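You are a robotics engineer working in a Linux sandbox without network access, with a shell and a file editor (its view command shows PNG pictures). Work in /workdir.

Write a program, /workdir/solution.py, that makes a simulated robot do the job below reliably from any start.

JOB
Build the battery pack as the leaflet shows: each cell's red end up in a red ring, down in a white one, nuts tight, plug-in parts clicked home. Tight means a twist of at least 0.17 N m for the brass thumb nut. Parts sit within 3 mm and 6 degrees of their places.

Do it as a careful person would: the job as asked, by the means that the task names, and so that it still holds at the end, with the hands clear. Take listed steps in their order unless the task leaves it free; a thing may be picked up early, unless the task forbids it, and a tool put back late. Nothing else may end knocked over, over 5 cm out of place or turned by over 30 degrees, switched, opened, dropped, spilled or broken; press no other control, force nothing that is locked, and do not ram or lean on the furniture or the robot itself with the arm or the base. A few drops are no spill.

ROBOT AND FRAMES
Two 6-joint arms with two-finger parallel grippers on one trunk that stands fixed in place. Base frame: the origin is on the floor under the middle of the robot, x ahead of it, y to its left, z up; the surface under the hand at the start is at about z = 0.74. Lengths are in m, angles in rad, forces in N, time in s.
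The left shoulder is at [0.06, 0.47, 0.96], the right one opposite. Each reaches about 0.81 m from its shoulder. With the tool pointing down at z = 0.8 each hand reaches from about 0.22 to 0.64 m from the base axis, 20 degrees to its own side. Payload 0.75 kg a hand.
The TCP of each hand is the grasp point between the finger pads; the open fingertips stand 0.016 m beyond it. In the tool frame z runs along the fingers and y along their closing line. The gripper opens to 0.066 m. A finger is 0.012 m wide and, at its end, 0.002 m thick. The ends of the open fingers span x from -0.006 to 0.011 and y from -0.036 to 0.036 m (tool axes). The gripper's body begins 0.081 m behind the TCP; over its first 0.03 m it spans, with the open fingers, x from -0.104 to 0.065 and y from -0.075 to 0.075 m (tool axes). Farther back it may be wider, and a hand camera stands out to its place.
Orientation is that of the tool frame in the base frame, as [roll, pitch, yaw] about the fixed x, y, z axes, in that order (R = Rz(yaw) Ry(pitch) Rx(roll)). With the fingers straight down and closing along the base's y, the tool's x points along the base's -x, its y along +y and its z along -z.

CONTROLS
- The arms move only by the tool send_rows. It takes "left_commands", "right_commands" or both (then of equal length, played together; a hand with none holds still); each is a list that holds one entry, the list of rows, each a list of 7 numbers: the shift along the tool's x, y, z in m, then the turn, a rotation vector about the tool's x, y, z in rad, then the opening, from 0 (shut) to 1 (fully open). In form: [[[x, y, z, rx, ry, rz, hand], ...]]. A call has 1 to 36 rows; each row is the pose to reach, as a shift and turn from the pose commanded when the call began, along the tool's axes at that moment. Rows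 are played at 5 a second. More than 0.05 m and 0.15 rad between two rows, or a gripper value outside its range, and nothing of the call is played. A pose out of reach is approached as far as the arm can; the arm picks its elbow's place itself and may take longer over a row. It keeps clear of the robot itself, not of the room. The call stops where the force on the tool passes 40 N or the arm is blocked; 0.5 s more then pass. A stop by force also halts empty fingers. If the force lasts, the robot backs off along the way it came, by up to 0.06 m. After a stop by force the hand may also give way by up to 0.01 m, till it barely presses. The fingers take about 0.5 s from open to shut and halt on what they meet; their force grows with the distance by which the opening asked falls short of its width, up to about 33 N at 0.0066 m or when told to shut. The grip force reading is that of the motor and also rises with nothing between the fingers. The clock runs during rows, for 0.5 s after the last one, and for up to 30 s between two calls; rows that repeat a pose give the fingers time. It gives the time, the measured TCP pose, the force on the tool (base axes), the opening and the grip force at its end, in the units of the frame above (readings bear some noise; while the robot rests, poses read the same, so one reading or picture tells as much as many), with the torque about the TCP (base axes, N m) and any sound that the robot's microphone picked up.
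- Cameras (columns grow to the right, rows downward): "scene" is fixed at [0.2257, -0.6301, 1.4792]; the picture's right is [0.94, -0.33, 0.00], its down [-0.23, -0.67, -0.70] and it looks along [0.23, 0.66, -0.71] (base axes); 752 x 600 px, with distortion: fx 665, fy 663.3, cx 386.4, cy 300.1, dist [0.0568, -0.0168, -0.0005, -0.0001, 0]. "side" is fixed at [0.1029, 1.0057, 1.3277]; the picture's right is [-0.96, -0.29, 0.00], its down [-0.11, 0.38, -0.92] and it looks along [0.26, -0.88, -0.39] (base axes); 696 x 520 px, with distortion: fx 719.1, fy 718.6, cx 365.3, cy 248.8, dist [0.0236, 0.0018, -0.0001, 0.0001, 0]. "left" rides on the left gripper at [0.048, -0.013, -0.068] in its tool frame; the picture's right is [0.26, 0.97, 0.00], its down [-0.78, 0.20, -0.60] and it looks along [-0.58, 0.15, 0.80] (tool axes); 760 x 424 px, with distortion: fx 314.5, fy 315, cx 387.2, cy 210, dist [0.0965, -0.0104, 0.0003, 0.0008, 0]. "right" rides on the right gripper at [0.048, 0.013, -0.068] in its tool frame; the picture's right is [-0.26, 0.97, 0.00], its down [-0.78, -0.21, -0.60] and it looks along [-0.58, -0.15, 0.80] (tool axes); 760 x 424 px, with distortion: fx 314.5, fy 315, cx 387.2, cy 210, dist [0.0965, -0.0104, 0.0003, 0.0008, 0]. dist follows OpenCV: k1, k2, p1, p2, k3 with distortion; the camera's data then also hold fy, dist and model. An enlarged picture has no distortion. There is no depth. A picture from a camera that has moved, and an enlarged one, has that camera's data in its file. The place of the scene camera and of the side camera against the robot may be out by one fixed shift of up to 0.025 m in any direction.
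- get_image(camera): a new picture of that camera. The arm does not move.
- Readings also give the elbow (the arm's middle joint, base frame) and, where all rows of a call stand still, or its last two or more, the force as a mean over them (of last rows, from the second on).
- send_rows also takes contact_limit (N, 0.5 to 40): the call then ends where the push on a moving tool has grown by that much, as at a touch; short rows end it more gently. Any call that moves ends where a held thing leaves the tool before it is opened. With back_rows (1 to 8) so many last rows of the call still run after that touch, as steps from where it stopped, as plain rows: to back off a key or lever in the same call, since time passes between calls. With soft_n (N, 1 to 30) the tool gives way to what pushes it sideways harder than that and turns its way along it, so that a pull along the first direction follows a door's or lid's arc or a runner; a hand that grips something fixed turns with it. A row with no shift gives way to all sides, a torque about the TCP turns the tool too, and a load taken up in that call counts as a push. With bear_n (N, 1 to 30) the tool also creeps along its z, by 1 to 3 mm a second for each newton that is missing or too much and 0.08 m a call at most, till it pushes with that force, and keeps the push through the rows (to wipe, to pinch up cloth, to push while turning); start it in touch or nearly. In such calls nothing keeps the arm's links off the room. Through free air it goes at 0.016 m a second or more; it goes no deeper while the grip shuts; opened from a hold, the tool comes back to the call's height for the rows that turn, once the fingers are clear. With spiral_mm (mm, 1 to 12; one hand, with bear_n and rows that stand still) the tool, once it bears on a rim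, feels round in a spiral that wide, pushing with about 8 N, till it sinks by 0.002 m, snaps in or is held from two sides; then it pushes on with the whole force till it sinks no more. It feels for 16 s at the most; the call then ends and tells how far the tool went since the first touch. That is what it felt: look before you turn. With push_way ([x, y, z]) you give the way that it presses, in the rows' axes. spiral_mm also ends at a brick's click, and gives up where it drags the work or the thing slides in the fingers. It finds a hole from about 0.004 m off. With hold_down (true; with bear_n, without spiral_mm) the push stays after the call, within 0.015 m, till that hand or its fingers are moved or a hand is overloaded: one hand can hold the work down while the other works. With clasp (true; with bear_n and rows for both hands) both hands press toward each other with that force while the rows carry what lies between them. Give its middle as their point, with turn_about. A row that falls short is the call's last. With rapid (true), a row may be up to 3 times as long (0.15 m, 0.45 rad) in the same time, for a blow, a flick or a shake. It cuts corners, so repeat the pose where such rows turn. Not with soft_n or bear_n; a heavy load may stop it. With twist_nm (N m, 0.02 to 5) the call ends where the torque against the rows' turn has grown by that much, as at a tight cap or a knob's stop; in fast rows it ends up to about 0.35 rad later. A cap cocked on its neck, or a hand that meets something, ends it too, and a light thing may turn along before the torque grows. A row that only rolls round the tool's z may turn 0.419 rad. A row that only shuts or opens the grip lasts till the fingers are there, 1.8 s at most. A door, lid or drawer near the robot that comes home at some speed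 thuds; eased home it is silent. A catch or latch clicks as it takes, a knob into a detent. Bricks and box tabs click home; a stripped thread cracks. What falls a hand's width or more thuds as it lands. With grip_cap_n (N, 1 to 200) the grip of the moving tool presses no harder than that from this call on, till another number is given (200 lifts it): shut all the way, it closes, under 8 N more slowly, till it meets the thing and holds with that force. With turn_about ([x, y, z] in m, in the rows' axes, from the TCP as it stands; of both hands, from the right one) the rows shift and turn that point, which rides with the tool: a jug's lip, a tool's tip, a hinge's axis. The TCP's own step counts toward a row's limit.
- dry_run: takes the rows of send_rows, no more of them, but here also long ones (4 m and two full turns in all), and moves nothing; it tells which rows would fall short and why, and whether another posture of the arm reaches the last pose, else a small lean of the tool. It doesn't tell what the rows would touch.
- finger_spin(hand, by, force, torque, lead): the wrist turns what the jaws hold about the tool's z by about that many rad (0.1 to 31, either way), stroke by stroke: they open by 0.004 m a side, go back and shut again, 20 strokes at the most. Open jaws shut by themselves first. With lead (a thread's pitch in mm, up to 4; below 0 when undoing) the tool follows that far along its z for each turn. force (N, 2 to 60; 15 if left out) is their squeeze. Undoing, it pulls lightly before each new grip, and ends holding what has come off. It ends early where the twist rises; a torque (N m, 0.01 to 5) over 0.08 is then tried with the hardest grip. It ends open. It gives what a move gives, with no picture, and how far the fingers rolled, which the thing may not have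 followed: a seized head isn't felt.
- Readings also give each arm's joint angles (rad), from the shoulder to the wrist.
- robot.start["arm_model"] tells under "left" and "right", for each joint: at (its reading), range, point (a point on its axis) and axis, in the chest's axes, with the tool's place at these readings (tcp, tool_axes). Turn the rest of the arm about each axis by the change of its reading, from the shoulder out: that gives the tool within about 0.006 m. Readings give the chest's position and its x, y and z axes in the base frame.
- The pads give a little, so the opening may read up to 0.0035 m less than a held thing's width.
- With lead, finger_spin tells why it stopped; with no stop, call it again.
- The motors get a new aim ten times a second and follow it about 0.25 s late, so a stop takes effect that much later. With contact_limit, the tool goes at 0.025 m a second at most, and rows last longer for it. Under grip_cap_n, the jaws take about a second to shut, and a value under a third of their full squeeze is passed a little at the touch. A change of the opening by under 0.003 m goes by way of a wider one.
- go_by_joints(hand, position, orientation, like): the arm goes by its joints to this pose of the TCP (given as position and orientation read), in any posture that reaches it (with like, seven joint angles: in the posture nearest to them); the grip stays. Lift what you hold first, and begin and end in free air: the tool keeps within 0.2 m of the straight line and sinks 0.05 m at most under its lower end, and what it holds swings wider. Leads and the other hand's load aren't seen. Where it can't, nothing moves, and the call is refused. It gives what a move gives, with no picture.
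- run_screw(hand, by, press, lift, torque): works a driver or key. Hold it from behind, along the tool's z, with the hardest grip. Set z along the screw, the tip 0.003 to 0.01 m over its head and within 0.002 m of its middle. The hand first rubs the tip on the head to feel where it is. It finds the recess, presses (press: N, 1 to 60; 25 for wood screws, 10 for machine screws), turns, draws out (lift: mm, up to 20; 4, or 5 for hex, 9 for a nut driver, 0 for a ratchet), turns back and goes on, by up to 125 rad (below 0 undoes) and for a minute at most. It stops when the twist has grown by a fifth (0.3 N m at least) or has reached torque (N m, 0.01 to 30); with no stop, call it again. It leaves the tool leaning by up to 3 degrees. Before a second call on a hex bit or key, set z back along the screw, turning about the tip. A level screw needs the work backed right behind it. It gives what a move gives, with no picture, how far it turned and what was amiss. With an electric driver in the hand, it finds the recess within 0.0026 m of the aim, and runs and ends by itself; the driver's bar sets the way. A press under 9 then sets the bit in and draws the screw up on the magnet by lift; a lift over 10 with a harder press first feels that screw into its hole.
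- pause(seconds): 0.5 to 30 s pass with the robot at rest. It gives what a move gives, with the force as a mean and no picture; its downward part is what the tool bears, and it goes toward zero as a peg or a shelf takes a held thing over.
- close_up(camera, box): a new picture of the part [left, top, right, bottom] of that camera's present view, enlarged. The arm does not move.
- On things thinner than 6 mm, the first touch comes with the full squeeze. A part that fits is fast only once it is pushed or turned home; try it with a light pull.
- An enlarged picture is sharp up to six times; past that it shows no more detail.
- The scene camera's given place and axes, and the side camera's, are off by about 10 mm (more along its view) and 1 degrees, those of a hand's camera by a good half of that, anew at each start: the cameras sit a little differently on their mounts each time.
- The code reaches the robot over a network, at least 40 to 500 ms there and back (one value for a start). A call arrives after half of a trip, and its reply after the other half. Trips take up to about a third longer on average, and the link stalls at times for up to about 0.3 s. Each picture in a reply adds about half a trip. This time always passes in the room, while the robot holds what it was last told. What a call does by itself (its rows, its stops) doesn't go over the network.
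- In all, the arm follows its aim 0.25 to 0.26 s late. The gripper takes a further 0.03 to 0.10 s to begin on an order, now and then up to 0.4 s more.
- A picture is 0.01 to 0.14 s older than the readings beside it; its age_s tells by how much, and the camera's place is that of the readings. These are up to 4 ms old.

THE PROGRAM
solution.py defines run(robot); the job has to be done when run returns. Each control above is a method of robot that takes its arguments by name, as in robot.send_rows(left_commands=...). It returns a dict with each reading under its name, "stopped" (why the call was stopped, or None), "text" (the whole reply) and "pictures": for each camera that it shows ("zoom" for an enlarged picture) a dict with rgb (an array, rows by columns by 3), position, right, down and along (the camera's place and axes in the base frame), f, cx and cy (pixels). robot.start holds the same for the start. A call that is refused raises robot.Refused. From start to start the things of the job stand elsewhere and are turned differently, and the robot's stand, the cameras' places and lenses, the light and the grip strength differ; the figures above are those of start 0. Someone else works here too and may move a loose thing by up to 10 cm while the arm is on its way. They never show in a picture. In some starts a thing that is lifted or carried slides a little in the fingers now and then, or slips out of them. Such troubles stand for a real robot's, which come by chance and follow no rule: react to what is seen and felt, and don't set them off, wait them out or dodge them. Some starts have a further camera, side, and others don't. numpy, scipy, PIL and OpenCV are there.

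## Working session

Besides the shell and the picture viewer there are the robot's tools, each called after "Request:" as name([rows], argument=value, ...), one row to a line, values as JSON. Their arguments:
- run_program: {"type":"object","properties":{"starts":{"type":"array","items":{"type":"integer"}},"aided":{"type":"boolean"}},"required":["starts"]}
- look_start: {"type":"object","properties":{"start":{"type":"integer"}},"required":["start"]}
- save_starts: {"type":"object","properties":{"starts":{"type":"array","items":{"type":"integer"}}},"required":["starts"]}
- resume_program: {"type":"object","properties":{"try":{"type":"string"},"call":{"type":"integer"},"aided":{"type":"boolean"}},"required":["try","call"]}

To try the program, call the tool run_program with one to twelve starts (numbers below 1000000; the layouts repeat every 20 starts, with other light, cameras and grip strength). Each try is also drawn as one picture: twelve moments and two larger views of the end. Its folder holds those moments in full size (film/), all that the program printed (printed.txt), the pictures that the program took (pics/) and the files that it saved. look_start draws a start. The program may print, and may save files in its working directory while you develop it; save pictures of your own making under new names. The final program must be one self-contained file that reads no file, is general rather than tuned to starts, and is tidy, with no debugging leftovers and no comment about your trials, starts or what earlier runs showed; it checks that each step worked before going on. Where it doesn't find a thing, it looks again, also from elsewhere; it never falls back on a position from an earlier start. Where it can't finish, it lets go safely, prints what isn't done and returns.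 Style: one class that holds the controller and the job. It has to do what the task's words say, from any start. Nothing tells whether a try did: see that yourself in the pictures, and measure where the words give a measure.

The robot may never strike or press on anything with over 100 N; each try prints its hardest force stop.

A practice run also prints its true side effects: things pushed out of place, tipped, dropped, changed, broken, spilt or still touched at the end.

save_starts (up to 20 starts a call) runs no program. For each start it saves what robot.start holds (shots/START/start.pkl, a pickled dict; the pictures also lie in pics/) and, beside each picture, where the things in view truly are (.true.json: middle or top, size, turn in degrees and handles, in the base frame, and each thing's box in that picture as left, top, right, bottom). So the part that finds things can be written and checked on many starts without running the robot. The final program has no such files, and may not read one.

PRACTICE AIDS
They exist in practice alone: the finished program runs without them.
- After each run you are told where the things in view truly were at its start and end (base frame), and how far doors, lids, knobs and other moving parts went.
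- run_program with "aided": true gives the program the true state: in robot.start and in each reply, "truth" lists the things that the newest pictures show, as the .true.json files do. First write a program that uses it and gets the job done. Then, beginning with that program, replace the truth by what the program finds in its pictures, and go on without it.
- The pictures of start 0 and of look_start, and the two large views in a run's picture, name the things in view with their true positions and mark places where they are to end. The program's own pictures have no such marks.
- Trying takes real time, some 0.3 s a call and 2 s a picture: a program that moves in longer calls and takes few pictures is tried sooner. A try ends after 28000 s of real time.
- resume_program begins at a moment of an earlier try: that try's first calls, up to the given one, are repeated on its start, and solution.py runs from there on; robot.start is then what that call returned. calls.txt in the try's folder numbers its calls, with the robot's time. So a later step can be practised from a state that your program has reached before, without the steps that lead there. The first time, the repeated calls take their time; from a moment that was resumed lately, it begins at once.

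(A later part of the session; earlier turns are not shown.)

```bash
cd /workdir; cat src/p1* src/p2*
```

```text
from types import SimpleNamespace as Record

import cv2
import numpy as np
from scipy.optimize import least_squares
from scipy.spatial.transform import Rotation

MM = 0.001
DEG = np.pi / 180
EX, EY, EZ = np.eye(3)


# ---------------------------------------------------------------------------- rigid motions

def turn(vector):
    return cv2.Rodrigues(np.array(vector, float))[0]


def turn_vector(matrix):
    return Rotation.from_matrix(matrix[:3, :3]).as_rotvec()


def squared(axes):
    """The rotation nearest to three rounded axes."""
    left, _, right = np.linalg.svd(np.array(axes, float).T)
    return left @ right


def frame(position=(0, 0, 0), axes=None):
    pose = np.eye(4)
    pose[:3, 3] = position
    if axes is not None:
        pose[:3, :3] = axes
    return pose


def upright(position, yaw):
    return frame(position, turn(yaw * EZ))


def raised(pose, height):
    return frame(height * EZ) @ pose


def inverse(pose):
    return frame(-pose[:3, :3].T @ pose[:3, 3], pose[:3, :3].T)


def place(pose, points):
    return np.asarray(points, float) @ pose[:3, :3].T + pose[:3, 3]


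def length(vector):
    return np.linalg.norm(vector, axis=-1)


def unit(vector):
    return vector / np.maximum(length(vector), 1e-12)[..., None]


def bearing(vector):
    return np.arctan2(vector[1], vector[0])


def wrapped(angle):
    return (angle + np.pi) % (2 * np.pi) - np.pi


def motion(step, pivot):
    """The motion that turns by step[3:] about the pivot and shifts by step[:3]."""
    axes = turn(step[3:])
    return frame(pivot - axes @ pivot + step[:3], axes)


def steps(change, pivot):
    """The six numbers from which motion() makes this change."""
    return np.r_[place(change, pivot) - pivot, turn_vector(change)]


def offset(start, end):
    """The shift and the turn, in base axes, that lead from one pose to another."""
    return steps(end @ inverse(start), start[:3, 3])


def leeway(shifts, turns, axes=np.eye(3)):
    """The covariance of a motion with these deviations (mm, degrees) along and about the axes."""
    scaled = np.kron(np.eye(2), axes) * np.r_[np.ones(3) * shifts * MM, np.ones(3) * turns * DEG]
    return scaled @ scaled.T
# ---------------------------------------------------------------------------- the parts

COLOURS = {
    "mat": (132, 106, 74), "black": (36, 36, 38), "red": (185, 55, 52), "white": (190, 190, 186),
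    "alloy": (165, 165, 170), "steel": (140, 138, 135), "yellow": (195, 160, 40), "teal": (55, 165, 170),
    "blue": (45, 80, 155), "sky": (50, 130, 205), "brass": (200, 155, 50), "copper": (200, 112, 58),
    "green": (38, 105, 44), "navy": (32, 58, 100), "board": (160, 38, 36), "grey": (88, 90, 96),
}
OPPONENT = np.array([[1 / 3, 1 / 3, 1 / 3], [1.2, -1.2, 0], [0.5, 0.5, -1]], np.float32)
PAINTS = list(COLOURS)
PAINT_COLOURS = np.array([np.multiply(COLOURS[name], shade) for name in PAINTS for shade in (1, 0.68)]) @ OPPONENT.T


def disc(diameter, x=0, y=0):
    return tuple(MM * np.array([x, y, diameter / 2, diameter / 2, diameter / 2]))


def oblong(long_side, short_side, x=0, y=0, corner=0):
    return tuple(MM * np.array([x, y, long_side / 2, short_side / 2, corner]))


def rim(shape, spacing):
    """Points along a shape's rim, with its direction at each."""
    x, y, half_x, half_y, corner = shape
    if corner >= max(half_x, half_y):
        angle = np.linspace(0, 2 * np.pi, int(max(12, 2 * np.pi * corner / spacing)), endpoint=False)
        out = np.c_[np.cos(angle), np.sin(angle)]
        return out * corner + (x, y), out[:, ::-1] * (-1, 1)
    points, ways = [], []
    for way, half, aside in (((1, 0), half_x, half_y), ((0, 1), half_y, half_x)):
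        number = int(max(2, 2 * (half - corner) / spacing))
        along = ((np.arange(number) + 0.5) / number * 2 - 1) * (half - corner - 0.3 * MM)
        for side in (1, -1):
            points.append(np.outer(along, way) + side * aside * np.array(way[::-1]) + (x, y))
            ways.append(np.tile(way, (number, 1)))
    return np.concatenate(points), np.concatenate(ways)


def solid(paint, shape, bottom, top, holes=(), edges="top bottom walls holes"):
    """An upright prism; edges names those of its edges that are looked for in pictures."""
    return Record(paint=paint, shape=shape, bottom=bottom * MM, top=top * MM, holes=list(holes), edges=edges)


def mark(paint, shape, height, holes=()):
    return solid(paint, shape, height - 0.05, height + 0.05, holes, "top holes")


def model(spacing, *solids):
    """A part made of prisms, with points on its edges every so many millimetres."""
    points, ways, outer = [np.zeros((0, 3))], [np.zeros((0, 3))], []
    for piece in solids:
        rims = [(piece.shape, getattr(piece, face)) for face in ("top", "bottom") if face in piece.edges]
        rims += [(hole, piece.top) for hole in piece.holes if "holes" in piece.edges]
        for shape, height in rims:
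            flat, way = rim(shape, spacing * MM)
            points.append(np.c_[flat, np.full(len(flat), height)])
            ways.append(np.c_[way, np.zeros(len(way))])
        number = int(max(2, (piece.top - piece.bottom) / (spacing * MM))) * ("walls" in piece.edges)
        piece.levels = piece.bottom + (np.arange(number) + 0.5) / max(number, 1) * (piece.top - piece.bottom)
        outer += [(x, y, z) for x, y in rim(piece.shape, 8 * MM)[0] for z in (piece.bottom, piece.top)]
    return Record(solids=solids, points=np.concatenate(points), ways=np.concatenate(ways),
                  corners=np.array(outer), radius=length(outer).max() + 4 * MM)


POCKETS = [(x, y) for x in (-43, -17, 17, 43) for y in (-17, 17)]
STUDS = (-72, 72)
RING_LEVEL = 32


def holder_model(ring_paints):
    return model(
        2.5, solid("alloy", oblong(171.2, 95.3), 0, 9.3, edges="top bottom"),
        solid("black", oblong(117.7, 65.5, corner=4), 9.3, RING_LEVEL, [disc(19, *pocket) for pocket in POCKETS],
              "top bottom walls"),
        solid("yellow", oblong(22, 11.8, -62, -40, 1), 9.3, 18.1),
        *(mark(paint, disc(25, *pocket), RING_LEVEL, [disc(21, *pocket)]) for paint, pocket in zip(ring_paints, POCKETS)),
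        *(solid("steel", disc(12, x), 9.3, 61.5, edges="top walls") for x in STUDS),
        *(solid("steel", disc(5.9, x), 61.5, 105, edges="walls") for x in STUDS))


MODELS = {
    "cell": model(1.5, solid("teal", disc(18.25), -31.5, 31.5),
                  solid("red", disc(15), 31.5, 32.3, edges="top"), solid("steel", disc(6.8), 32.3, 32.8, edges="top"),
                  solid("steel", disc(12.7), -32.2, -31.5, edges="bottom")),
    "grid": model(2.5, solid("white", oblong(164, 59, corner=5), 0.15, 7.85,
                             [disc(19.1, *pocket) for pocket in POCKETS] + [disc(7, x) for x in STUDS]),
                  *(solid("white", disc(5, x), 7.85, 21, edges="top walls") for x, _ in POCKETS[::2])),
    "plate": model(1.5, solid("copper", oblong(44, 52, corner=4), 0, 2.8, [disc(6.1, x) for x in (-13, 13)]),
                   solid("black", oblong(10.4, 41.3), 2.8, 14.7)),
    "cover": model(2, solid("blue", oblong(164, 59, corner=5), 0.15, 7.85,
                            [disc(6.9, x) for x in STUDS] + [disc(5.6, 0, -14)]),
                   mark("white", oblong(40.2, 9.1, -33.9, -18), 7.9),
                   solid("black", oblong(37.2, 9.1, 33.3, 8), 7.85, 17),
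                   solid("black", oblong(20.6, 7.1, -36, 8), 7.85, 17)),
    "nut": model(1.5, solid("brass", disc(24.4), 4.4, 12, edges="bottom walls"), solid("brass", disc(12), 0, 4.4, edges=""),
                 solid("brass", disc(22.6), 12, 13, [disc(6.55)], "top holes")),
    "board": model(1.2, solid("board", oblong(46, 30), -1.5, 0), solid("alloy", oblong(29.9, 9.85, 0, 8), 0, 7.05, edges="top"),
                   solid("black", oblong(12.6, 5, -11), -11.2, -1.5, edges=""),
                   solid("black", oblong(7.5, 5, 12), -11.2, -1.5, edges="")),
    "fuse": model(0.8, solid("navy", oblong(18.4, 4.4), 6.7, 16.3, edges="bottom walls"),
                  solid("navy", oblong(19.1, 5.1), 16.3, 18.6, edges="walls"), mark("sky", oblong(19.1, 5.1), 18.65),
                  *(solid("steel", oblong(5.2, 1, x), 0, 6.7, edges="bottom walls") for x in (-4.65, 4.65))),
    "probe": model(1, solid("green", disc(13), 24, 43.2), solid("steel", disc(5), 0, 24, edges="")),
}

# How high above the mat a part's frame lies in the supply, and what it rests on there (in its own frame).
REST = {"cell": 9.3, "grid": 10, "plate": 0, "cover": 10, "nut": 0, "board": 13.8, "fuse": 4, "probe": 2}
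RAILS = model(3, *(solid("mat", oblong(6, 70, x), -10, 0) for x in (-60, 60)))
STANDS = {"grid": RAILS, "cover": RAILS,
          "board": model(3, solid("grey", oblong(42, 14), -13.8, -4)),
          "fuse": model(3, solid("grey", oblong(25.4, 11.9), -4, 5.9)),
          "probe": model(3, solid("grey", oblong(17.6, 17.6), -2, 24))}


def holds(width, places, bearings):
    """Ways to grip a part: the width between the pads, their middle (mm) and the hand's bearing, in the part's frame."""
    return [(width * MM, MM * np.array(middle), yaw * DEG) for middle in places for yaw in bearings]


ALL_ROUND = range(0, 360, 15)
LYING = frame(axes=turn(np.pi / 2 * EY))
HOLDS = {
    "cell": holds(18.25, [(0, 0, 0)], (0, 180)),
    "grid": holds(59, [(0, 0, 4.5)], (0, 180)),
    "cover": holds(59, [(0, 0, 4.5)], (0, 180)),
    "plate": holds(10.4, [(0, y, 11.5) for y in (0, 11, -11)], (90, 270)) + holds(41.3, [(0, 0, 11)], (0, 180)),
    "nut": holds(24, [(0, 0, 9.5)], ALL_ROUND),
    "board": holds(30, [(0, 8, 6.5)], (90, 270)) + holds(10, [(0, 8, 6.5)], (0, 180)),
    "fuse": holds(19, [(0, 0, 17)], (90, 270)) + holds(5, [(0, 0, 17)], (0, 180)),
    "probe": holds(13, [(0, 0, 38)], ALL_ROUND),
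}


def fitting(base, turns, entry, points):
    """How a part goes in: what carries it, the turns (degrees) that leave it the same, how high above its seat it
    first meets anything, and the points of it (mm) that have to line up."""
    return Record(base=base, turns=np.array(turns) * DEG, entry=entry * MM, points=MM * np.array(points, float))


FITTINGS = {
    "cell": fitting("holder", ALL_ROUND, 21.5, [(0, 0, -32)]),
    "grid": fitting("holder", (0, 180), 43, [(x, 0, 0) for x in STUDS]),
    "plate": fitting("grid", (0, 180), 9, [(x, 0, 0) for x in (-13, 13)]),
    "cover": fitting("holder", (0,), 15, [(x, 0, 0) for x in STUDS]),
    "nut": fitting("holder", ALL_ROUND, 7, [(0, 0, 0)]),
    "board": fitting("cover", (0,), 7, [(x, 0, -11) for x in (-11, 12)]),
    "fuse": fitting("cover", (0, 180), 7, [(x, 0, 0) for x in (-5, 5)]),
    "probe": fitting("cover", ALL_ROUND, 24, [(0, 0, 0)]),
}
# The seats that follow the cells', in the leaflet's order, each in the frame of what carries it (mm).
SEATS = [("grid", (0, 0, 62)), ("plate", (-30, 0, 13)), ("plate", (30, 0, 13)), ("cover", (0, 0, 90)),
         ("nut", (STUDS[0], 0, 98)), ("nut", (STUDS[1], 0, 98)),
         ("board", (34, 8, 21)), ("fuse", (-36, 8, 10.3)), ("probe", (0, -14, -16))]


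def corners(body):
    return place(body.pose, body.model.corners)


def clearance(points, bodies):
    """The least distance from the points to the bodies, below zero where they go in."""
    least = np.inf
    for body in bodies:
        local = place(inverse(body.pose), points[length(points - body.pose[:3, 3]) < body.model.radius + 0.05])
        for piece in body.model.solids if len(local) else ():
            x, y, half_x, half_y, corner = piece.shape
            out = np.abs(local[:, :2] - (x, y)) - (half_x - corner, half_y - corner)
            aside = length(np.maximum(out, 0)) + np.minimum(out.max(1), 0) - corner
            out = np.c_[aside, np.maximum(piece.bottom - local[:, 2], local[:, 2] - piece.top)]
            least = min(least, (length(np.maximum(out, 0)) + np.minimum(out.max(1), 0)).min())
    return least
```

```bash
cd /workdir; cat src/p3* src/p4*
```

```text
# ---------------------------------------------------------------------------- pictures

def make_view(picture):
    """A picture without distortion, with its camera's pose and lens."""
    rgb = np.ascontiguousarray(picture["rgb"])
    focal = np.array([picture["f"], picture.get("fy", picture["f"])], float)
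    centre = np.array([picture["cx"], picture["cy"]], float) - 0.5
    usable = np.full(rgb.shape[:2], 255, np.uint8)
    if picture.get("dist") is not None:
        lens = np.array([[focal[0], 0, centre[0]], [0, focal[1], centre[1]], [0, 0, 1]])
        maps = cv2.initUndistortRectifyMap(lens, np.array(picture["dist"], float), None, lens,
                                           rgb.shape[1::-1], cv2.CV_32FC1)
        rgb = cv2.remap(rgb, *maps, cv2.INTER_CUBIC, borderMode=cv2.BORDER_REPLICATE)
        usable = cv2.remap(usable, *maps, cv2.INTER_NEAREST)
    colour = cv2.GaussianBlur(rgb.astype(np.float32) @ OPPONENT.T, (0, 0), 0.8)
    return Record(rgb=rgb, colour=colour, usable=usable, focal=focal, centre=centre,
                  pose=frame(picture["position"], squared([picture["right"], picture["down"], picture["along"]])))


def project(view, points):
    local = place(inverse(view.pose), points)
    return local[..., :2] / np.maximum(local[..., 2:], 1e-4) * view.focal + view.centre


def rays(view, pixels):
    """Directions through the pixels, of unit depth."""
    flat = (np.asarray(pixels, float) - view.centre) / view.focal
    return np.concatenate([flat, np.ones_like(flat[..., :1])], axis=-1) @ view.pose[:3, :3].T


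def on_level(view, pixels, height):
    way = rays(view, pixels)
    return view.pose[:3, 3] + way * ((height - view.pose[2, 3]) / way[..., 2:])


def in_sight(view, pixels, margin=2):
    rows, columns = view.usable.shape
    x, y = np.round(np.clip(pixels, -1e4, 1e4)).astype(int).T
    inside = (x >= margin) & (y >= margin) & (x < columns - margin) & (y < rows - margin)
    return inside & (view.usable[y.clip(0, rows - 1), x.clip(0, columns - 1)] > 0)


def sample(image, pixels):
    """Bilinear samples of an image at pixels of shape (rows, columns, 2)."""
    pixels = np.asarray(pixels, np.float32)
    return cv2.remap(image, pixels[..., 0], pixels[..., 1], cv2.INTER_LINEAR, borderMode=cv2.BORDER_REPLICATE)


# ---------------------------------------------------------------------------- what a camera should see

def crossing(shape, origin, ways):
    """Where rays enter and leave the upright prism over a shape."""
    x, y, half_x, half_y, corner = shape
    start, flat = origin[:2] - (x, y), ways[:, :2]
    if corner >= max(half_x, half_y):
        square, along = np.maximum((flat * flat).sum(1), 1e-18), flat @ start
        root = along * along - square * (start @ start - corner * corner)
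        span = np.sqrt(np.maximum(root, 0))
        return np.where(root > 0, (-along - span) / square, np.inf), (-along + span) / square
    flat = np.where(np.abs(flat) < 1e-12, 1e-12, flat)
    low, high = (-start - (half_x, half_y)) / flat, (-start + (half_x, half_y)) / flat
    return np.minimum(low, high).max(1), np.maximum(low, high).min(1)


def cast(view, pixels, bodies):
    """Depth and paint of the nearest surface behind each pixel; the paint is odd for an upright wall."""
    world_ways = rays(view, pixels)
    depth, paint = np.full(len(pixels), np.inf), np.full(len(pixels), 2 * PAINTS.index("mat"))
    for body in bodies:
        origin = place(inverse(body.pose), view.pose[:3, 3])
        ways = world_ways @ body.pose[:3, :3]
        near = np.flatnonzero(length(np.cross(unit(ways), origin)) < body.model.radius)
        if not len(near):
            continue
        ways = ways[near]
        rise = np.where(np.abs(ways[:, 2]) < 1e-12, 1e-12, ways[:, 2])
        for piece in body.model.solids:
            low, high = (piece.bottom - origin[2]) / rise, (piece.top - origin[2]) / rise
            face, floor = np.minimum(low, high), np.maximum(low, high)
            enter, leave = crossing(piece.shape, origin, ways)
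            enter, leave = np.maximum(enter, face), np.minimum(leave, floor)
            for hole in piece.holes:
                into, out = crossing(hole, origin, ways)
                enter = np.where((into <= enter) & (enter < out), out, enter)
            hit = (enter < leave) & (enter > 0) & (enter < depth[near])
            depth[near[hit]] = enter[hit]
            paint[near[hit]] = 2 * PAINTS.index(piece.paint) + (enter > face + 1e-9)[hit] * (abs(body.pose[2, 2]) > 0.7)
    return depth, paint


def contours(model, eye):
    """Points and directions of a model's rims and of its outline as seen from the eye."""
    points, ways = [model.points], [model.ways]
    for piece in model.solids:
        if not len(piece.levels):
            continue
        x, y, half_x, half_y, corner = piece.shape
        hubs = np.array([(1, 1), (1, -1), (-1, 1), (-1, -1)]) * (half_x - corner, half_y - corner) + (x, y)
        middle = np.array([x, y]) - eye[:2]
        reach = length(hubs - eye[:2])
        spread = np.arcsin(np.minimum(corner / np.maximum(reach, 1e-9), 1))
        heading = np.angle(((hubs - eye[:2]) @ (1, 1j)) * np.conj(middle @ (1, 1j)))
        for side in (1, -1):
            k = np.argmax(side * heading + spread)
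            spot = eye[:2] @ (1, 1j) + reach[k] * np.cos(spread[k]) * np.exp(
                1j * (np.angle(middle @ (1, 1j)) + heading[k] + side * spread[k]))
            points.append(np.c_[np.tile([spot.real, spot.imag], (len(piece.levels), 1)), piece.levels])
            ways.append(np.tile(EZ, (len(piece.levels), 1)))
    return np.concatenate(points), np.concatenate(ways)


def expected_edges(view, bodies, others):
    """The edges of the bodies that the view should show, with the change of colour across each."""
    points, ways = [], []
    for body in bodies:
        own_points, own_ways = contours(body.model, place(inverse(body.pose), view.pose[:3, 3]))
        points.append(place(body.pose, own_points))
        ways.append(own_ways @ body.pose[:3, :3].T)
    points, ways = np.concatenate(points), np.concatenate(ways)
    pixels, depth = project(view, points), (points - view.pose[:3, 3]) @ view.pose[:3, 2]
    index = np.flatnonzero(in_sight(view, pixels) & (depth > 0.02))
    points, pixels, depth = points[index], pixels[index], depth[index]
    normals = unit(project(view, points + 1e-4 * ways[index]) - pixels)[:, ::-1] * (1, -1)
    offsets = np.array([-1.6, -0.25, 0.25, 1.6])
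    probes = (pixels + offsets[:, None, None] * normals).reshape(-1, 2)
    hits, paints = (a.reshape(4, -1) for a in cast(view, probes, list(bodies) + list(others)))
    change = PAINT_COLOURS[paints[3]] - PAINT_COLOURS[paints[0]]
    keep = ((paints[0] == paints[1]) & (paints[2] == paints[3]) & (length(change) > 20)
            & (hits[1:3].max(0) > depth - 1.5 * MM) & (hits[1:3].min(0) > depth - 4 * MM))
    outward = np.isinf(hits[3]) * 1 - np.isinf(hits[0])
    inner = PAINT_COLOURS[np.where(outward > 0, paints[0], paints[3])]
    return chosen(Record(points=points, pixels=pixels, normals=normals, change=change, outward=outward, inner=inner,
                         index=index), keep)


def chosen(edges, keep):
    return Record(**{key: values[keep] for key, values in vars(edges).items()})


def unlikeness(colours, paints):
    """How far colours are from paints that may be lit more or less."""
    shade = ((colours * paints).sum(-1) / (paints * paints).sum(-1)).clip(0.35, 1.7)
    return length(colours - shade[..., None] * paints) / (shade * length(paints) + 25)


def find_edges(view, edges, reach):
    """How far along its normal each expected edge lies in the picture, and how plain it is.

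    An edge counts if the colour changes as expected or, on an outline, from the part's paint to any other."""
    offsets = np.arange(-reach - 3.5, reach + 3.6, 0.5)
    line = edges.pixels[:, None] + offsets[:, None] * edges.normals[:, None]
    aside = edges.normals[:, None, ::-1] * (1, -1)
    profile = sum(sample(view.colour, line + k * aside) for k in (-1.2, 0, 1.2)) / 3
    slope = profile[:, 7:-3] - profile[:, 3:-7]
    offsets, size, steepness = offsets[5:-5], length(edges.change), length(slope)
    along = np.einsum("nsc,nc->ns", slope, edges.change / size[:, None])
    unlike = unlikeness(profile, edges.inner[:, None])
    before, after = unlike[:, :-10], unlike[:, 10:]
    outline = (edges.outward[:, None] * (after - before) / 0.2).clip(0, 1) * (np.minimum(before, after) < 0.3)
    score = np.maximum(along - 0.5 * np.sqrt(np.maximum(steepness ** 2 - along ** 2, 0)), 0.8 * outline * steepness)
    peak = np.zeros(score.shape, bool)
    peak[:, 1:-1] = (steepness[:, 1:-1] >= steepness[:, :-2]) & (steepness[:, 1:-1] > steepness[:, 2:])
    merit = np.minimum(score, 0.5 * size[:, None]) * np.exp(-0.5 * (offsets / reach) ** 2) * peak
    best, row = merit[:, 1:-1].argmax(1) + 1, np.arange(len(size))
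    before, at, after = (steepness[row, best + k] for k in (-1, 0, 1))
    shift = offsets[best] + 0.25 * (before - after) / np.minimum(before - 2 * at + after, -1e-6)
    plain = np.clip((score[row, best] - 3 - 0.04 * size) / (5 + 0.08 * size), 0, 1) * peak[row, best]
    return np.where(plain > 0, shift, 0), plain * in_sight(view, edges.pixels + shift[:, None] * edges.normals)


def pixel_rates(view, points, normals, pivot):
    """How fast the points move along the normals in the picture for each number of a motion."""
    local = place(inverse(view.pose), points)
    scaled = normals * view.focal / local[:, 2:]
    rate = np.c_[scaled, -(scaled * local[:, :2]).sum(1) / local[:, 2]] @ view.pose[:3, :3].T
    return np.c_[rate, np.cross(points - pivot, rate)]


def shifted(bodies, change):
    return [Record(model=body.model, pose=change @ body.pose) for body in bodies]


def slope_field(view, shrink, reach, paint):
    """The slopes, across and down a shrunken picture, of its colour and of its unlikeness to a paint."""
    small = cv2.resize(view.colour, None, fx=1 / shrink, fy=1 / shrink, interpolation=cv2.INTER_AREA)
    small = np.dstack([small, np.float32(unlikeness(small, paint).clip(0.15, 0.55))])
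    slopes = np.dstack([cv2.Sobel(small, -1, 1, 0), cv2.Sobel(small, -1, 0, 1)]) / 4
    return np.pad(slopes, [(reach + 2, reach + 2)] * 2 + [(0, 0)])


def best_shift(edges, reach, slopes, shrink, paint):
    """The shift of the picture, up to reach pixels, that lays most expected edges on real ones."""
    size = length(edges.change)[:, None]
    ways = np.zeros((len(size), 4, 2))
    ways[:, :3, 0] = edges.change / size / (10 + 0.2 * size)
    ways[:, 3, 1] = 4 * edges.outward * (unlikeness(edges.inner, paint) < 0.05)
    weights = np.concatenate([ways * edges.normals[:, k, None, None] for k in (0, 1)], axis=1).astype(np.float32)
    origins = np.round((edges.pixels + 0.5) / shrink - 0.5).astype(int) + 1
    every, width = max(1, len(weights) // 250), 2 * reach + 1
    votes = np.zeros((width, width), np.float32)
    for (x, y), weight in zip(origins[::every], weights[::every]):
        both = slopes[y:y + width, x:x + width] @ weight
        votes += np.clip(np.maximum(both[..., 0], both[..., 1] - 0.1), -0.3, 1)
    y, x = np.unravel_index(votes.argmax(), votes.shape)
    return np.array([x - reach, y - reach]) * shrink, votes.max() / (len(weights[::every]) + 10)


def search(view, bodies, others, pivot, doubt):
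    """A rough motion that brings the bodies onto their picture; doubt is a distance and a rotation vector."""
    eye = view.pose[:3, 3]
    scale = view.focal[0] / max((pivot - eye) @ view.pose[:3, 2], 0.03)
    shrink = int(np.clip(round(0.9 * MM * scale), 2, 6))
    reach = int(np.clip(doubt[0] * scale / shrink, 3, 45))
    paint = OPPONENT @ COLOURS[bodies[0].model.solids[0].paint]
    slopes = slope_field(view, shrink, reach, paint)
    radius = max(length(body.pose[:3, 3] - pivot) + body.model.radius for body in bodies)
    turns = int(min(length(doubt[1]) * radius / (3 * MM) + 0.5, 4))
    depths = int(min(doubt[0] * radius / length(pivot - eye) / (3 * MM) + 0.5, 2))
    best, change = (-np.inf, None), np.eye(4)
    for share in np.arange(-turns, turns + 1) / (turns + 0.5):
        for depth in np.arange(-depths, depths + 1) * doubt[0] / (depths + 0.5):
            trial = motion(np.r_[depth * unit(pivot - eye), share * doubt[1]], pivot)
            edges = expected_edges(view, shifted(bodies, trial), others)
            if len(edges.points) >= 12:
                shift, score = best_shift(edges, reach, slopes, shrink, paint)
                if score > best[0]:
                    middle = edges.pixels.mean(0)
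                    before, after = unit(rays(view, [middle, middle + shift]))
                    way = (after - before) * length(edges.points.mean(0) - eye)
                    best, change = (score, None), frame(way) @ trial
    return change


def align(view, bodies, others, pivot, spread, doubt=None):
    """Fit the bodies, as one rigid group, to a picture.

    spread is the covariance of the motion (about the pivot) that is thought possible. The result holds
    the motion, its covariance, and the number and the share of the expected edges that were met."""
    change = np.eye(4) if doubt is None else search(view, bodies, others, pivot, doubt)
    belief = np.linalg.inv(spread)
    scale = view.focal[0] / max((pivot - view.pose[:3, 3]) @ view.pose[:3, 2], 0.03)
    wide = float(np.clip(2.5 * MM * scale, 4, 16))
    for reach in (wide, wide, 0.7 * wide, 0.7 * wide, 0.5 * wide, max(2.5, 0.3 * wide), max(2.5, 0.3 * wide)):
        edges = expected_edges(view, shifted(bodies, change), others)
        if len(edges.points) < 12:
            return Record(change=np.eye(4), spread=spread, share=0.0, count=0)
        shift, plain = find_edges(view, edges, round(reach))
        centre = place(change, pivot)
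        rates, so_far = pixel_rates(view, edges.points, edges.normals, centre), steps(change, pivot)
        trust, weights = 1 / (0.25 * (1 + plain.sum() / 25)), plain / (1 + (shift / reach) ** 2)
        for _ in range(6):
            information = trust * rates.T @ (rates * weights[:, None])
            step = np.linalg.solve(information + belief, trust * rates.T @ (weights * shift) - belief @ so_far)
            weights = plain / (1 + ((rates @ step - shift) / (0.3 * reach)) ** 2) ** 2
        change = motion(step, centre) @ change
    met = plain * (np.abs(rates @ step - shift) < max(1.0, 0.5 * MM * scale))
    return Record(change=change, spread=np.linalg.inv(information + belief), share=met.mean(), count=met.sum())
# ---------------------------------------------------------------------------- arms and hands
# An arm's six angles are the waist's bearing, the dips of shoulder and elbow, the forearm's roll, the
# wrist's dip and its roll. A hand's frame has the tool's axes and lies midway between the fingertips.

FLANGE = np.array([[0, 0, 1], [0, 1, 0], [-1, 0, 0]], float)
TIPS = frame(MM * np.array([3, 0, 16]))
SPAN = 66 * MM
PAD = 5 * MM
ERROR_SIZES = np.r_[DEG * np.array([2, 2, 2, 3, 3, 5]), [8 * MM] * 3, [1.5 * DEG] * 3, [2 * MM] * 3, [0.6 * DEG] * 3]


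def pointing(position, yaw, tilt):
    """A hand that points down, leans towards the bearing yaw and closes across that bearing."""
    return frame(position, turn(yaw * EZ) @ turn((np.pi - tilt) * EY))


def cell_hold(tilt):
    """The hand's pose, in the frame of a standing cell, that holds it by its upper end."""
    return pointing(23 * MM * EZ, 0, tilt) @ frame(PAD * EZ)


def make_chain(description, chest):
    """An arm's shoulder, link lengths and joint limits, from the robot's description of it."""
    at, limits, points, axes = (np.array(description[key], float)[[0, 1, 3, 4, 5, 6]]
                                for key in ("at", "range", "point", "axis"))
    tool = frame(description["tcp"], squared(description["tool_axes"]))
    chain = Record(shoulder=place(chest, points[1]), limits=None,
                   links=length(np.diff([points[1], points[2], points[4], tool[:3, 3]], axis=0)))
    angles = joint_angles(chain, chest @ tool)
    signs = np.sign([axis @ turn_vector(forward(chain, angles + nudge) @ inverse(forward(chain, angles)))
                     for axis, nudge in zip(axes @ chest[:3, :3].T, 0.01 * np.eye(6))])
    chain.limits = np.sort(angles + signs * (limits.T - at), axis=0)
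    return chain


def forward(chain, angles):
    upper = turn(angles[0] * EZ) @ turn(angles[1] * EY)
    fore = upper @ turn(angles[2] * EY)
    hand = fore @ turn(angles[3] * EX) @ turn(angles[4] * EY) @ turn(angles[5] * EX)
    return frame(chain.shoulder + chain.links @ [upper[:, 0], fore[:, 0], hand[:, 0]], hand @ FLANGE)


def joint_angles(chain, tool):
    """The angles, elbow up, that bring the tool to this pose or as near as the stretched arm gets."""
    upper, fore, hand = chain.links
    wrist = tool[:3, 3] - hand * tool[:3, 2] - chain.shoulder
    bend = np.arccos(np.clip((wrist @ wrist - upper ** 2 - fore ** 2) / (2 * upper * fore), -1, 1))
    dip = np.arctan2(-wrist[2], length(wrist[:2])) - np.arctan2(fore * np.sin(bend), upper + fore * np.cos(bend))
    rest = (turn(bearing(wrist) * EZ) @ turn((dip + bend) * EY)).T @ tool[:3, :3] @ FLANGE.T
    return np.array([bearing(wrist), dip, bend, np.arctan2(rest[1, 0], -rest[2, 0]),
                     np.arccos(np.clip(rest[0, 0], -1, 1)), np.arctan2(rest[0, 1], rest[0, 2])])


def ease(chain, angles):
    """How far (rad) the angles keep from the joints' limits, a stretched elbow and a straight wrist."""
    return min((angles - chain.limits[0]).min(), (chain.limits[1] - angles).min(),
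               angles[2] - 0.3, angles[4] - 0.35, 1.9 - abs(angles[3]))


def error_frames(chain, errors):
    """The displacements of an arm's foot and of its hand that are part of its eighteen errors."""
    return motion(errors[6:12], chain.shoulder), motion(errors[12:], np.zeros(3)) @ TIPS


def hand_pose(chain, errors, angles):
    foot, hand = error_frames(chain, errors)
    return foot @ forward(chain, angles + errors[:6]) @ hand


def hand_angles(chain, errors, pose):
    foot, hand = error_frames(chain, errors)
    return joint_angles(chain, inverse(foot) @ pose @ inverse(hand)) - errors[:6]


def box_points(low, high, spacing):
    """Points on the faces of a box."""
    grid = np.stack(np.meshgrid(*(np.linspace(a, b, 2 + int((b - a) / spacing)) for a, b in zip(low, high))), -1)
    grid = grid.reshape(-1, 3)
    return grid[((grid == low) | (grid == high)).any(1)]


# One finger in mm, with y counted outwards from its pad.
FINGER = np.concatenate([box_points((-5 + 0.362 * z, -0.1 * z, z), (5 - 0.2 * z, 2.2 - 0.44 * z, z), 3 - 0.15 * z)
                         for z in (0, -2, -4, -7, -10, -14, -18, -23, -30, -38, -48, -60)])
KNUCKLE = np.array([(15.9 + 10.5 * np.cos(angle), y, -69.6 + 10.5 * np.sin(angle))
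                    for angle in np.arange(12) * np.pi / 6 for y in (6, 29.5)])
FINGER_EDGES = (((4.96, 0.07, 0), (-4.96, 0.07, 0), (0, 0, -16), 6),
                ((-4.96, 0.07, 0), (-23.06, 5.1, -50), (0, 3, -16), 20),
                ((4.96, 2.2, 0), (10.96, 15.4, -30), (0, 0, -16), 14))
PALM = MM * np.r_[box_points((-107, -75, -127), (62, 75, -97), 20), box_points((25, -30, -97), (62, 30, -78), 15)]


def on_finger(points, side, width):
    return (MM * np.array(points, float) + width / 2 * EY) * (1, side, 1)


def hand_points(width):
    return np.concatenate([PALM] + [on_finger(points, side, width) for points in (FINGER, KNUCKLE) for side in (1, -1)])
```

```bash
cd /workdir; cat src/p5*; cat tools/lib.py tools/show.py tools/sub.py
```

```text
# ---------------------------------------------------------------------------- finding things

BLACK = OPPONENT @ COLOURS["black"]


def finger_edges(view, pose, width, sides=(1, -1)):
    """The fingers' outlines as a view should show them, for a hand at this pose."""
    points, ways, insides = [], [], []
    for side in sides:
        for *corners, number in FINGER_EDGES:
            start, end, inside = place(pose, on_finger(corners, side, width))
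            points.append(start + np.outer(np.arange(1, number + 1) / (number + 1), end - start))
            ways.append(np.tile(unit(end - start), (number, 1)))
            insides.append(np.tile(inside, (number, 1)))
    points, ways, insides = (np.concatenate(listed) for listed in (points, ways, insides))
    pixels = project(view, points)
    normals = unit(project(view, points + 1e-4 * ways) - pixels)[:, ::-1] * (1, -1)
    normals *= np.sign(((pixels - project(view, insides)) * normals).sum(1))[:, None]
    return chosen(Record(points=points, pixels=pixels, normals=normals, outward=np.zeros(len(points)),
                         change=np.tile([90.0, 10, 10], (len(points), 1)), inner=np.tile(BLACK, (len(points), 1))),
                  in_sight(view, pixels))


def fit_fingers(view, width):
    """Where a view posed in the hand's frame shows the hand, and the share of the fingers' edges met."""
    slopes, rates, shifts, tips = slope_field(view, 2, 30, BLACK), [], [], np.zeros(3)
    for side in (1, -1):
        edges = finger_edges(view, np.eye(4), width, [side])
        edges = chosen(edges, edges.points[:, 2] > -21 * MM)
        for way, shift in zip(np.eye(2), best_shift(edges, 30, slopes, 2, BLACK)[0]):
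            rates.append(pixel_rates(view, edges.points, np.tile(way, (len(edges.points), 1)), tips)[:, :3])
            shifts.append(np.full(len(edges.points), shift))
    pose = frame(np.linalg.lstsq(np.concatenate(rates), np.concatenate(shifts), rcond=None)[0])
    belief = np.linalg.inv(leeway(6, 0.4))
    for reach in (16, 12, 8, 6, 4, 3, 2, 2):
        edges = finger_edges(view, pose, width)
        shift, plain = find_edges(view, edges, reach)
        rates, weights = pixel_rates(view, edges.points, edges.normals, pose[:3, 3]), plain
        for _ in range(6):
            step = np.linalg.solve(rates.T @ (rates * weights[:, None]) + belief,
                                   rates.T @ (weights * shift) - belief @ steps(pose, tips))
            weights = plain / (1 + (3 * (rates @ step - shift) / reach) ** 2)
        pose = motion(step, pose[:3, 3]) @ pose
    return pose, (weights > 0.4).mean()


def hide_fingers(view, pose, width):
    """Mark as unusable what the fingers of a hand at this pose cover."""
    margin = max(1, int(view.focal[0] / 60))
    for points in (FINGER, KNUCKLE):
        for side in (1, -1):
            pixels = project(view, place(pose, on_finger(points, side, width)))
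            outline = cv2.convexHull(np.clip(pixels, -3e4, 3e4).astype(np.int32))
            cv2.fillConvexPoly(view.usable, outline, 0)
            cv2.polylines(view.usable, [outline], True, 0, margin)


def colours_at(view, points):
    """The colours that the view shows at those of the points that it covers."""
    pixels = project(view, points)
    pixels = pixels[in_sight(view, pixels)]
    return sample(view.rgb, pixels[None])[0].astype(float) if len(pixels) else np.zeros((0, 3))


def circle(diameter, x, y, z):
    flat = rim(disc(diameter, x, y), 1.5 * MM)[0]
    return np.c_[flat, np.full(len(flat), z * MM)]


def redness(colours):
    return (colours[:, 0] - colours[:, 1]) / np.maximum(colours[:, 0] + colours[:, 1], 1)


def red_end(view, cell):
    """Which end of a cell (1 or -1 along its z) is red, by the end that faces the camera; 0 if that is unclear."""
    facing = unit(view.pose[:3, 3] - cell.pose[:3, 3]) @ cell.pose[:3, 2]
    colours = colours_at(view, place(cell.pose, circle(10, 0, 0, 32 * np.sign(facing))))
    if abs(facing) < 0.45 or len(colours) < 10:
        return 0
    red = np.median(redness(colours))
    return int(np.sign(facing)) * (1 if red > 0.33 else -1 if -0.1 < red < 0.22 else 0)


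def from_above(view, height):
    """The view redrawn at a pixel a millimetre on a level, its usable part and the place of its corner."""
    size = 700
    corner = on_level(view, view.centre * (1, 0.6), height) - size / 2 * MM * (EX + EY)
    points = corner + MM * np.dstack([*np.meshgrid(np.arange(size), np.arange(size)), np.zeros((size, size))])
    pixels = project(view, points)
    usable = in_sight(view, pixels.reshape(-1, 2)).reshape(size, size)
    return sample(view.rgb, np.clip(pixels, -1e4, 1e4)), usable & (length(points - view.pose[:3, 3]) < 0.6), corner


def holder_guess(view, level):
    """The pose, but for a half turn, at which the view is most like the holder's eight rings."""
    rgb, usable, corner = from_above(view, level + RING_LEVEL * MM)
    light, radius = np.log(rgb[..., 0].astype(np.float32) + 10), np.hypot(*np.mgrid[-17:18, -17:18])
    inner, ring, outer = (cv2.filter2D(light, -1, band / band.sum()) for band in
                          (np.float32((radius >= low) & (radius < high)) for low, high in ((5, 9), (10.3, 12.7), (13.7, 16))))
    rings = cv2.dilate(np.clip(np.minimum(ring - inner, ring - outer), 0, 0.4) * usable, np.ones((3, 3)))
    rings, best = np.pad(rings, 50), (0, None)
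    for yaw in np.arange(0, 180, 3) * DEG:
        corners = np.round(50 + np.array(POCKETS) @ turn(yaw * EZ)[:2, :2].T).astype(int)
        votes = sum(rings[y:y + len(light), x:x + len(light)] for x, y in corners)
        y, x = np.unravel_index(votes.argmax(), votes.shape)
        if votes.max() > best[0]:
            best = votes.max(), upright(corner + MM * np.array([x, y, -RING_LEVEL]), yaw)
    return best[1]


def read_holder(view, pose):
    """The holder as the view shows it at this pose: turned as its yellow plug tells, with its rings' colours."""
    def yellowness(trial):
        colours = colours_at(view, place(trial, circle(6, -62, -40, 18)))
        return np.median((colours[:, 1] - colours[:, 2]) / (colours[:, 1] + colours[:, 2] + 1)) if len(colours) else 0

    pose = max(pose, pose @ upright(0, np.pi), key=yellowness)
    rings = [colours_at(view, place(pose, circle(23, *pocket, RING_LEVEL))) for pocket in POCKETS]
    if yellowness(pose) < 0.25 or min(len(colours) for colours in rings) < 15:
        return None
    paints = ["red" if np.median(redness(colours)) > 0.22 else "white" for colours in rings]
    return Record(kind="holder", pose=pose, paints=paints, model=holder_model(paints))


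# What gives a part away: hues (degrees), least saturation and brightness, the patch's height above the
# mat and its sides (mm).
LOOKS = {
    "cell": ((160, 196), 0.42, 60, 10, (65, 18)),
    "grid": (None, 0, 135, 18, (164, 59)),
    "plate": ((8, 28), 0.6, 90, 3, (52, 44)),
    "cover": ((210, 235), 0.5, 50, 18, (164, 59)),
    "nut": ((36, 58), 0.63, 80, 8, (26, 24)),
    "board": ((345, 370), 0.55, 60, 13, (45, 30)),
    "fuse": ((197, 220), 0.55, 80, 18, (19, 9)),
    "probe": ((105, 155), 0.4, 50, 38, (20, 13)),
}


def sightings(view, kind, level, mat):
    """Rough poses of the patches that have this kind of part's colour and size and lie on the mat."""
    hues, least_saturation, least_value, height, sides = LOOKS[kind]
    rgb, usable, corner = from_above(view, level + height * MM)
    rgb = cv2.GaussianBlur(rgb, (0, 0), 0.8) * np.float32(np.divide(COLOURS["mat"], mat))
    hue, saturation, value = cv2.split(cv2.cvtColor(rgb, cv2.COLOR_RGB2HSV))
    on_mat = (np.abs(hue - 34) < 9) & (np.abs(saturation - 0.45) < 0.14)
    match = saturation < 0.25 if hues is None else (hue - hues[0]) % 360 < hues[1] - hues[0]
    match = np.uint8(match & (saturation > least_saturation) & (value > least_value) & usable)
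    match = cv2.morphologyEx(match, cv2.MORPH_OPEN, np.ones((2, 2)))
    match = cv2.morphologyEx(match, cv2.MORPH_CLOSE, np.ones((7, 7)))
    poses, border = [], cv2.dilate(np.uint8(~usable), np.ones((5, 5)), borderValue=1)
    for outline in cv2.findContours(match, cv2.RETR_EXTERNAL, cv2.CHAIN_APPROX_SIMPLE)[0]:
        middle, size, angle = cv2.minAreaRect(outline)
        if not all(0.65 * side - 2 < seen < 1.25 * side + 9 for seen, side in zip(sorted(size)[::-1], sides)):
            continue
        if border[outline[:, 0, 1], outline[:, 0, 0]].any() and (max(size) < 0.96 * sides[0] or min(size) < 0.85 * sides[1]):
            continue
        around = np.zeros_like(match)
        cv2.polylines(around, [np.int32(cv2.boxPoints((middle, np.add(size, 24), angle)))], True, 1, 5)
        if on_mat[(around > 0) & usable].sum() > 0.3 * usable[around > 0].sum():
            yaw = (angle + 90 * (size[1] > size[0]) + 90 * (kind == "plate")) * DEG
            pose = upright(corner + MM * np.r_[middle, REST[kind] - height], yaw)
            poses.append(pose @ LYING if kind == "cell" else pose)
    return poses
import pickle,json,glob,sys,time,os
PARTS=sorted(glob.glob('/workdir/src/p[0-9]*.py'))
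exec(compile(''.join(open(f).read()+'\n' for f in PARTS),'all','exec'))
np.set_printoptions(precision=2,suppress=True,linewidth=200)
def rd(r,h): return frame(r[h+'_position'],Rotation.from_euler('xyz',r[h+'_orientation']).as_matrix())
def overlay(v,bodies,others=(),sc=1,reach=3):
    e=expected_edges(v,bodies,others); im=cv2.resize(v.rgb[:,:,::-1].copy(),None,fx=sc,fy=sc,interpolation=cv2.INTER_CUBIC)
    if len(e.points):
        s,w=find_edges(v,e,reach)
        for p,a,b in zip(e.pixels,s,w):
            cv2.circle(im,tuple((((p+.5)*sc-.5)*16).astype(int)),12,(0,255,0) if b>0 and abs(a)<1 else (0,255,255) if b>0 else (255,0,255),-1,cv2.LINE_AA,4)
    return im
def mont(ims,cols,out='/workdir/v/m.png',sc=1):
    h=max(i.shape[0] for i in ims); w=max(i.shape[1] for i in ims); rows=-(-len(ims)//cols)
    M=np.zeros((rows*h,cols*w,3),np.uint8)
    for k,i in enumerate(ims): M[k//cols*h:k//cols*h+i.shape[0],k%cols*w:k%cols*w+i.shape[1]]=i
    cv2.imwrite(out,cv2.resize(M,None,fx=sc,fy=sc,interpolation=cv2.INTER_AREA))
U6=np.r_[[MM]*3,[DEG]*3]
def loadv(f):
    d=pickle.load(open(f,'rb')); rgb=np.ascontiguousarray(cv2.imdecode(d['png'],1)[:,:,::-1])
    v=Record(**d); v.rgb=rgb; v.usable=cv2.imdecode(d['usable'],0); v.colour=cv2.GaussianBlur(rgb.astype(np.float32)@OPPONENT.T,(0,0),0.8)
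    v.bodies=[Record(kind=k,pose=p,aim=a,model=holder_model(pt) if k=='holder' else STANDS[k[:-6]] if k.endswith('stand') else MODELS[k]) for k,p,a,pt in d['bodies']]
    return v
def label(im,t):
    im=np.ascontiguousarray(im); cv2.putText(im,t,(5,22),0,0.7,(0,255,255),2); return im
def plot(series,out='/workdir/v/m.png',w=1400,h=150):
    ims=[]
    for name,*ys in series:
        im=np.full((h,w,3),255,np.uint8); lo=min(np.min(y) for y in ys); hi=max(np.max(y) for y in ys)+1e-9
        f=lambda y:np.c_[60+np.arange(len(y))*(w-70)/len(y),h-8-(np.array(y)-lo)/(hi-lo)*(h-16)].astype(np.int32)
        if lo<0<hi: cv2.line(im,(60,f([0])[0,1]),(w,f([0])[0,1]),(200,200,200))
        for y,c in zip(ys,[(200,0,0),(0,0,220),(0,150,0),(0,0,0)]):
            cv2.polylines(im,[f(y)],False,c,1,cv2.LINE_AA)
            for p in f(y): cv2.circle(im,tuple(map(int,p)),2,c,-1)
        for t,yy in(('%.1f'%hi,14),(name,h//2),('%.1f'%lo,h-4)): cv2.putText(im,t,(2,yy),0,.45,(0,0,0))
        im[-1]=0; ims.append(im)
    cv2.imwrite(out,np.vstack(ims))
def unpack(bs): return [Record(kind=k,pose=p,paints=pt,model=holder_model(pt) if k=='holder' else STANDS[k[:-6]] if k.endswith('stand') else MODELS[k]) for k,p,pt in bs]
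def loadfits(run):
    run='/workdir/runs/'+run; out=[]
    for f in pickle.load(open(run+'/fits.pkl','rb')):
        f=Record(**f); f.file='%s/%s.pkl'%(run,f.view); f.n=int(f.view[1:]); f.kind=f.bodies[0][0]; out.append(f)
    return out
def fitcase(f):
    v=loadv(f.file); v.pose=f.pose; return v,unpack(f.bodies),unpack(f.others)
def loadcp(f):
    d=PackBuilder.__new__(PackBuilder); d.__dict__.update(pickle.load(open('/workdir/runs/'+f,'rb'))); d.note=lambda *a:None
    for p in d.parts: p.model=MODELS[p.kind]
    d.holder.model=holder_model(d.holder.paints)
    for st,(k,sp) in zip(d.seats[8:],SEATS): st.kind=k; st.local=frame(MM*np.array(sp))
    return d
exec(open('/workdir/tools/lib.py').read())
# show.py run cols scale v1 v2:kind run/v3:kind ...
ims=[]
for a in sys.argv[4:]:
    r=sys.argv[1]
    if '/' in a: r,a=a.split('/')
    run=glob.glob('/workdir/runs/%s'%r)[0] if os.path.isdir('/workdir/runs/'+r) else glob.glob('/workdir/runs/%s*'%r)[0]
    n,_,kind=a.partition(':')
    v=loadv('%s/v%04d.pkl'%(run,int(n)))
    if kind:
        bs=[b for b in v.bodies if b.kind in kind.split(',') or kind=='all']; im=overlay(v,bs,[b for b in v.bodies if not any(b is c for c in bs)])
    else: im=v.rgb[:,:,::-1].copy()
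    ims.append(label(im,n))
mont(ims,int(sys.argv[2]),sc=float(sys.argv[3]))
def sub(f,a,b,n=1):
    f=f if '/' in f else [g for g in __import__('glob').glob('/workdir/src/%s*'%f)][0]
    s=open(f).read(); assert s.count(a)>=1,(f,a); open(f,'w').write(s.replace(a,b) if n==0 else s.replace(a,b,n))
```

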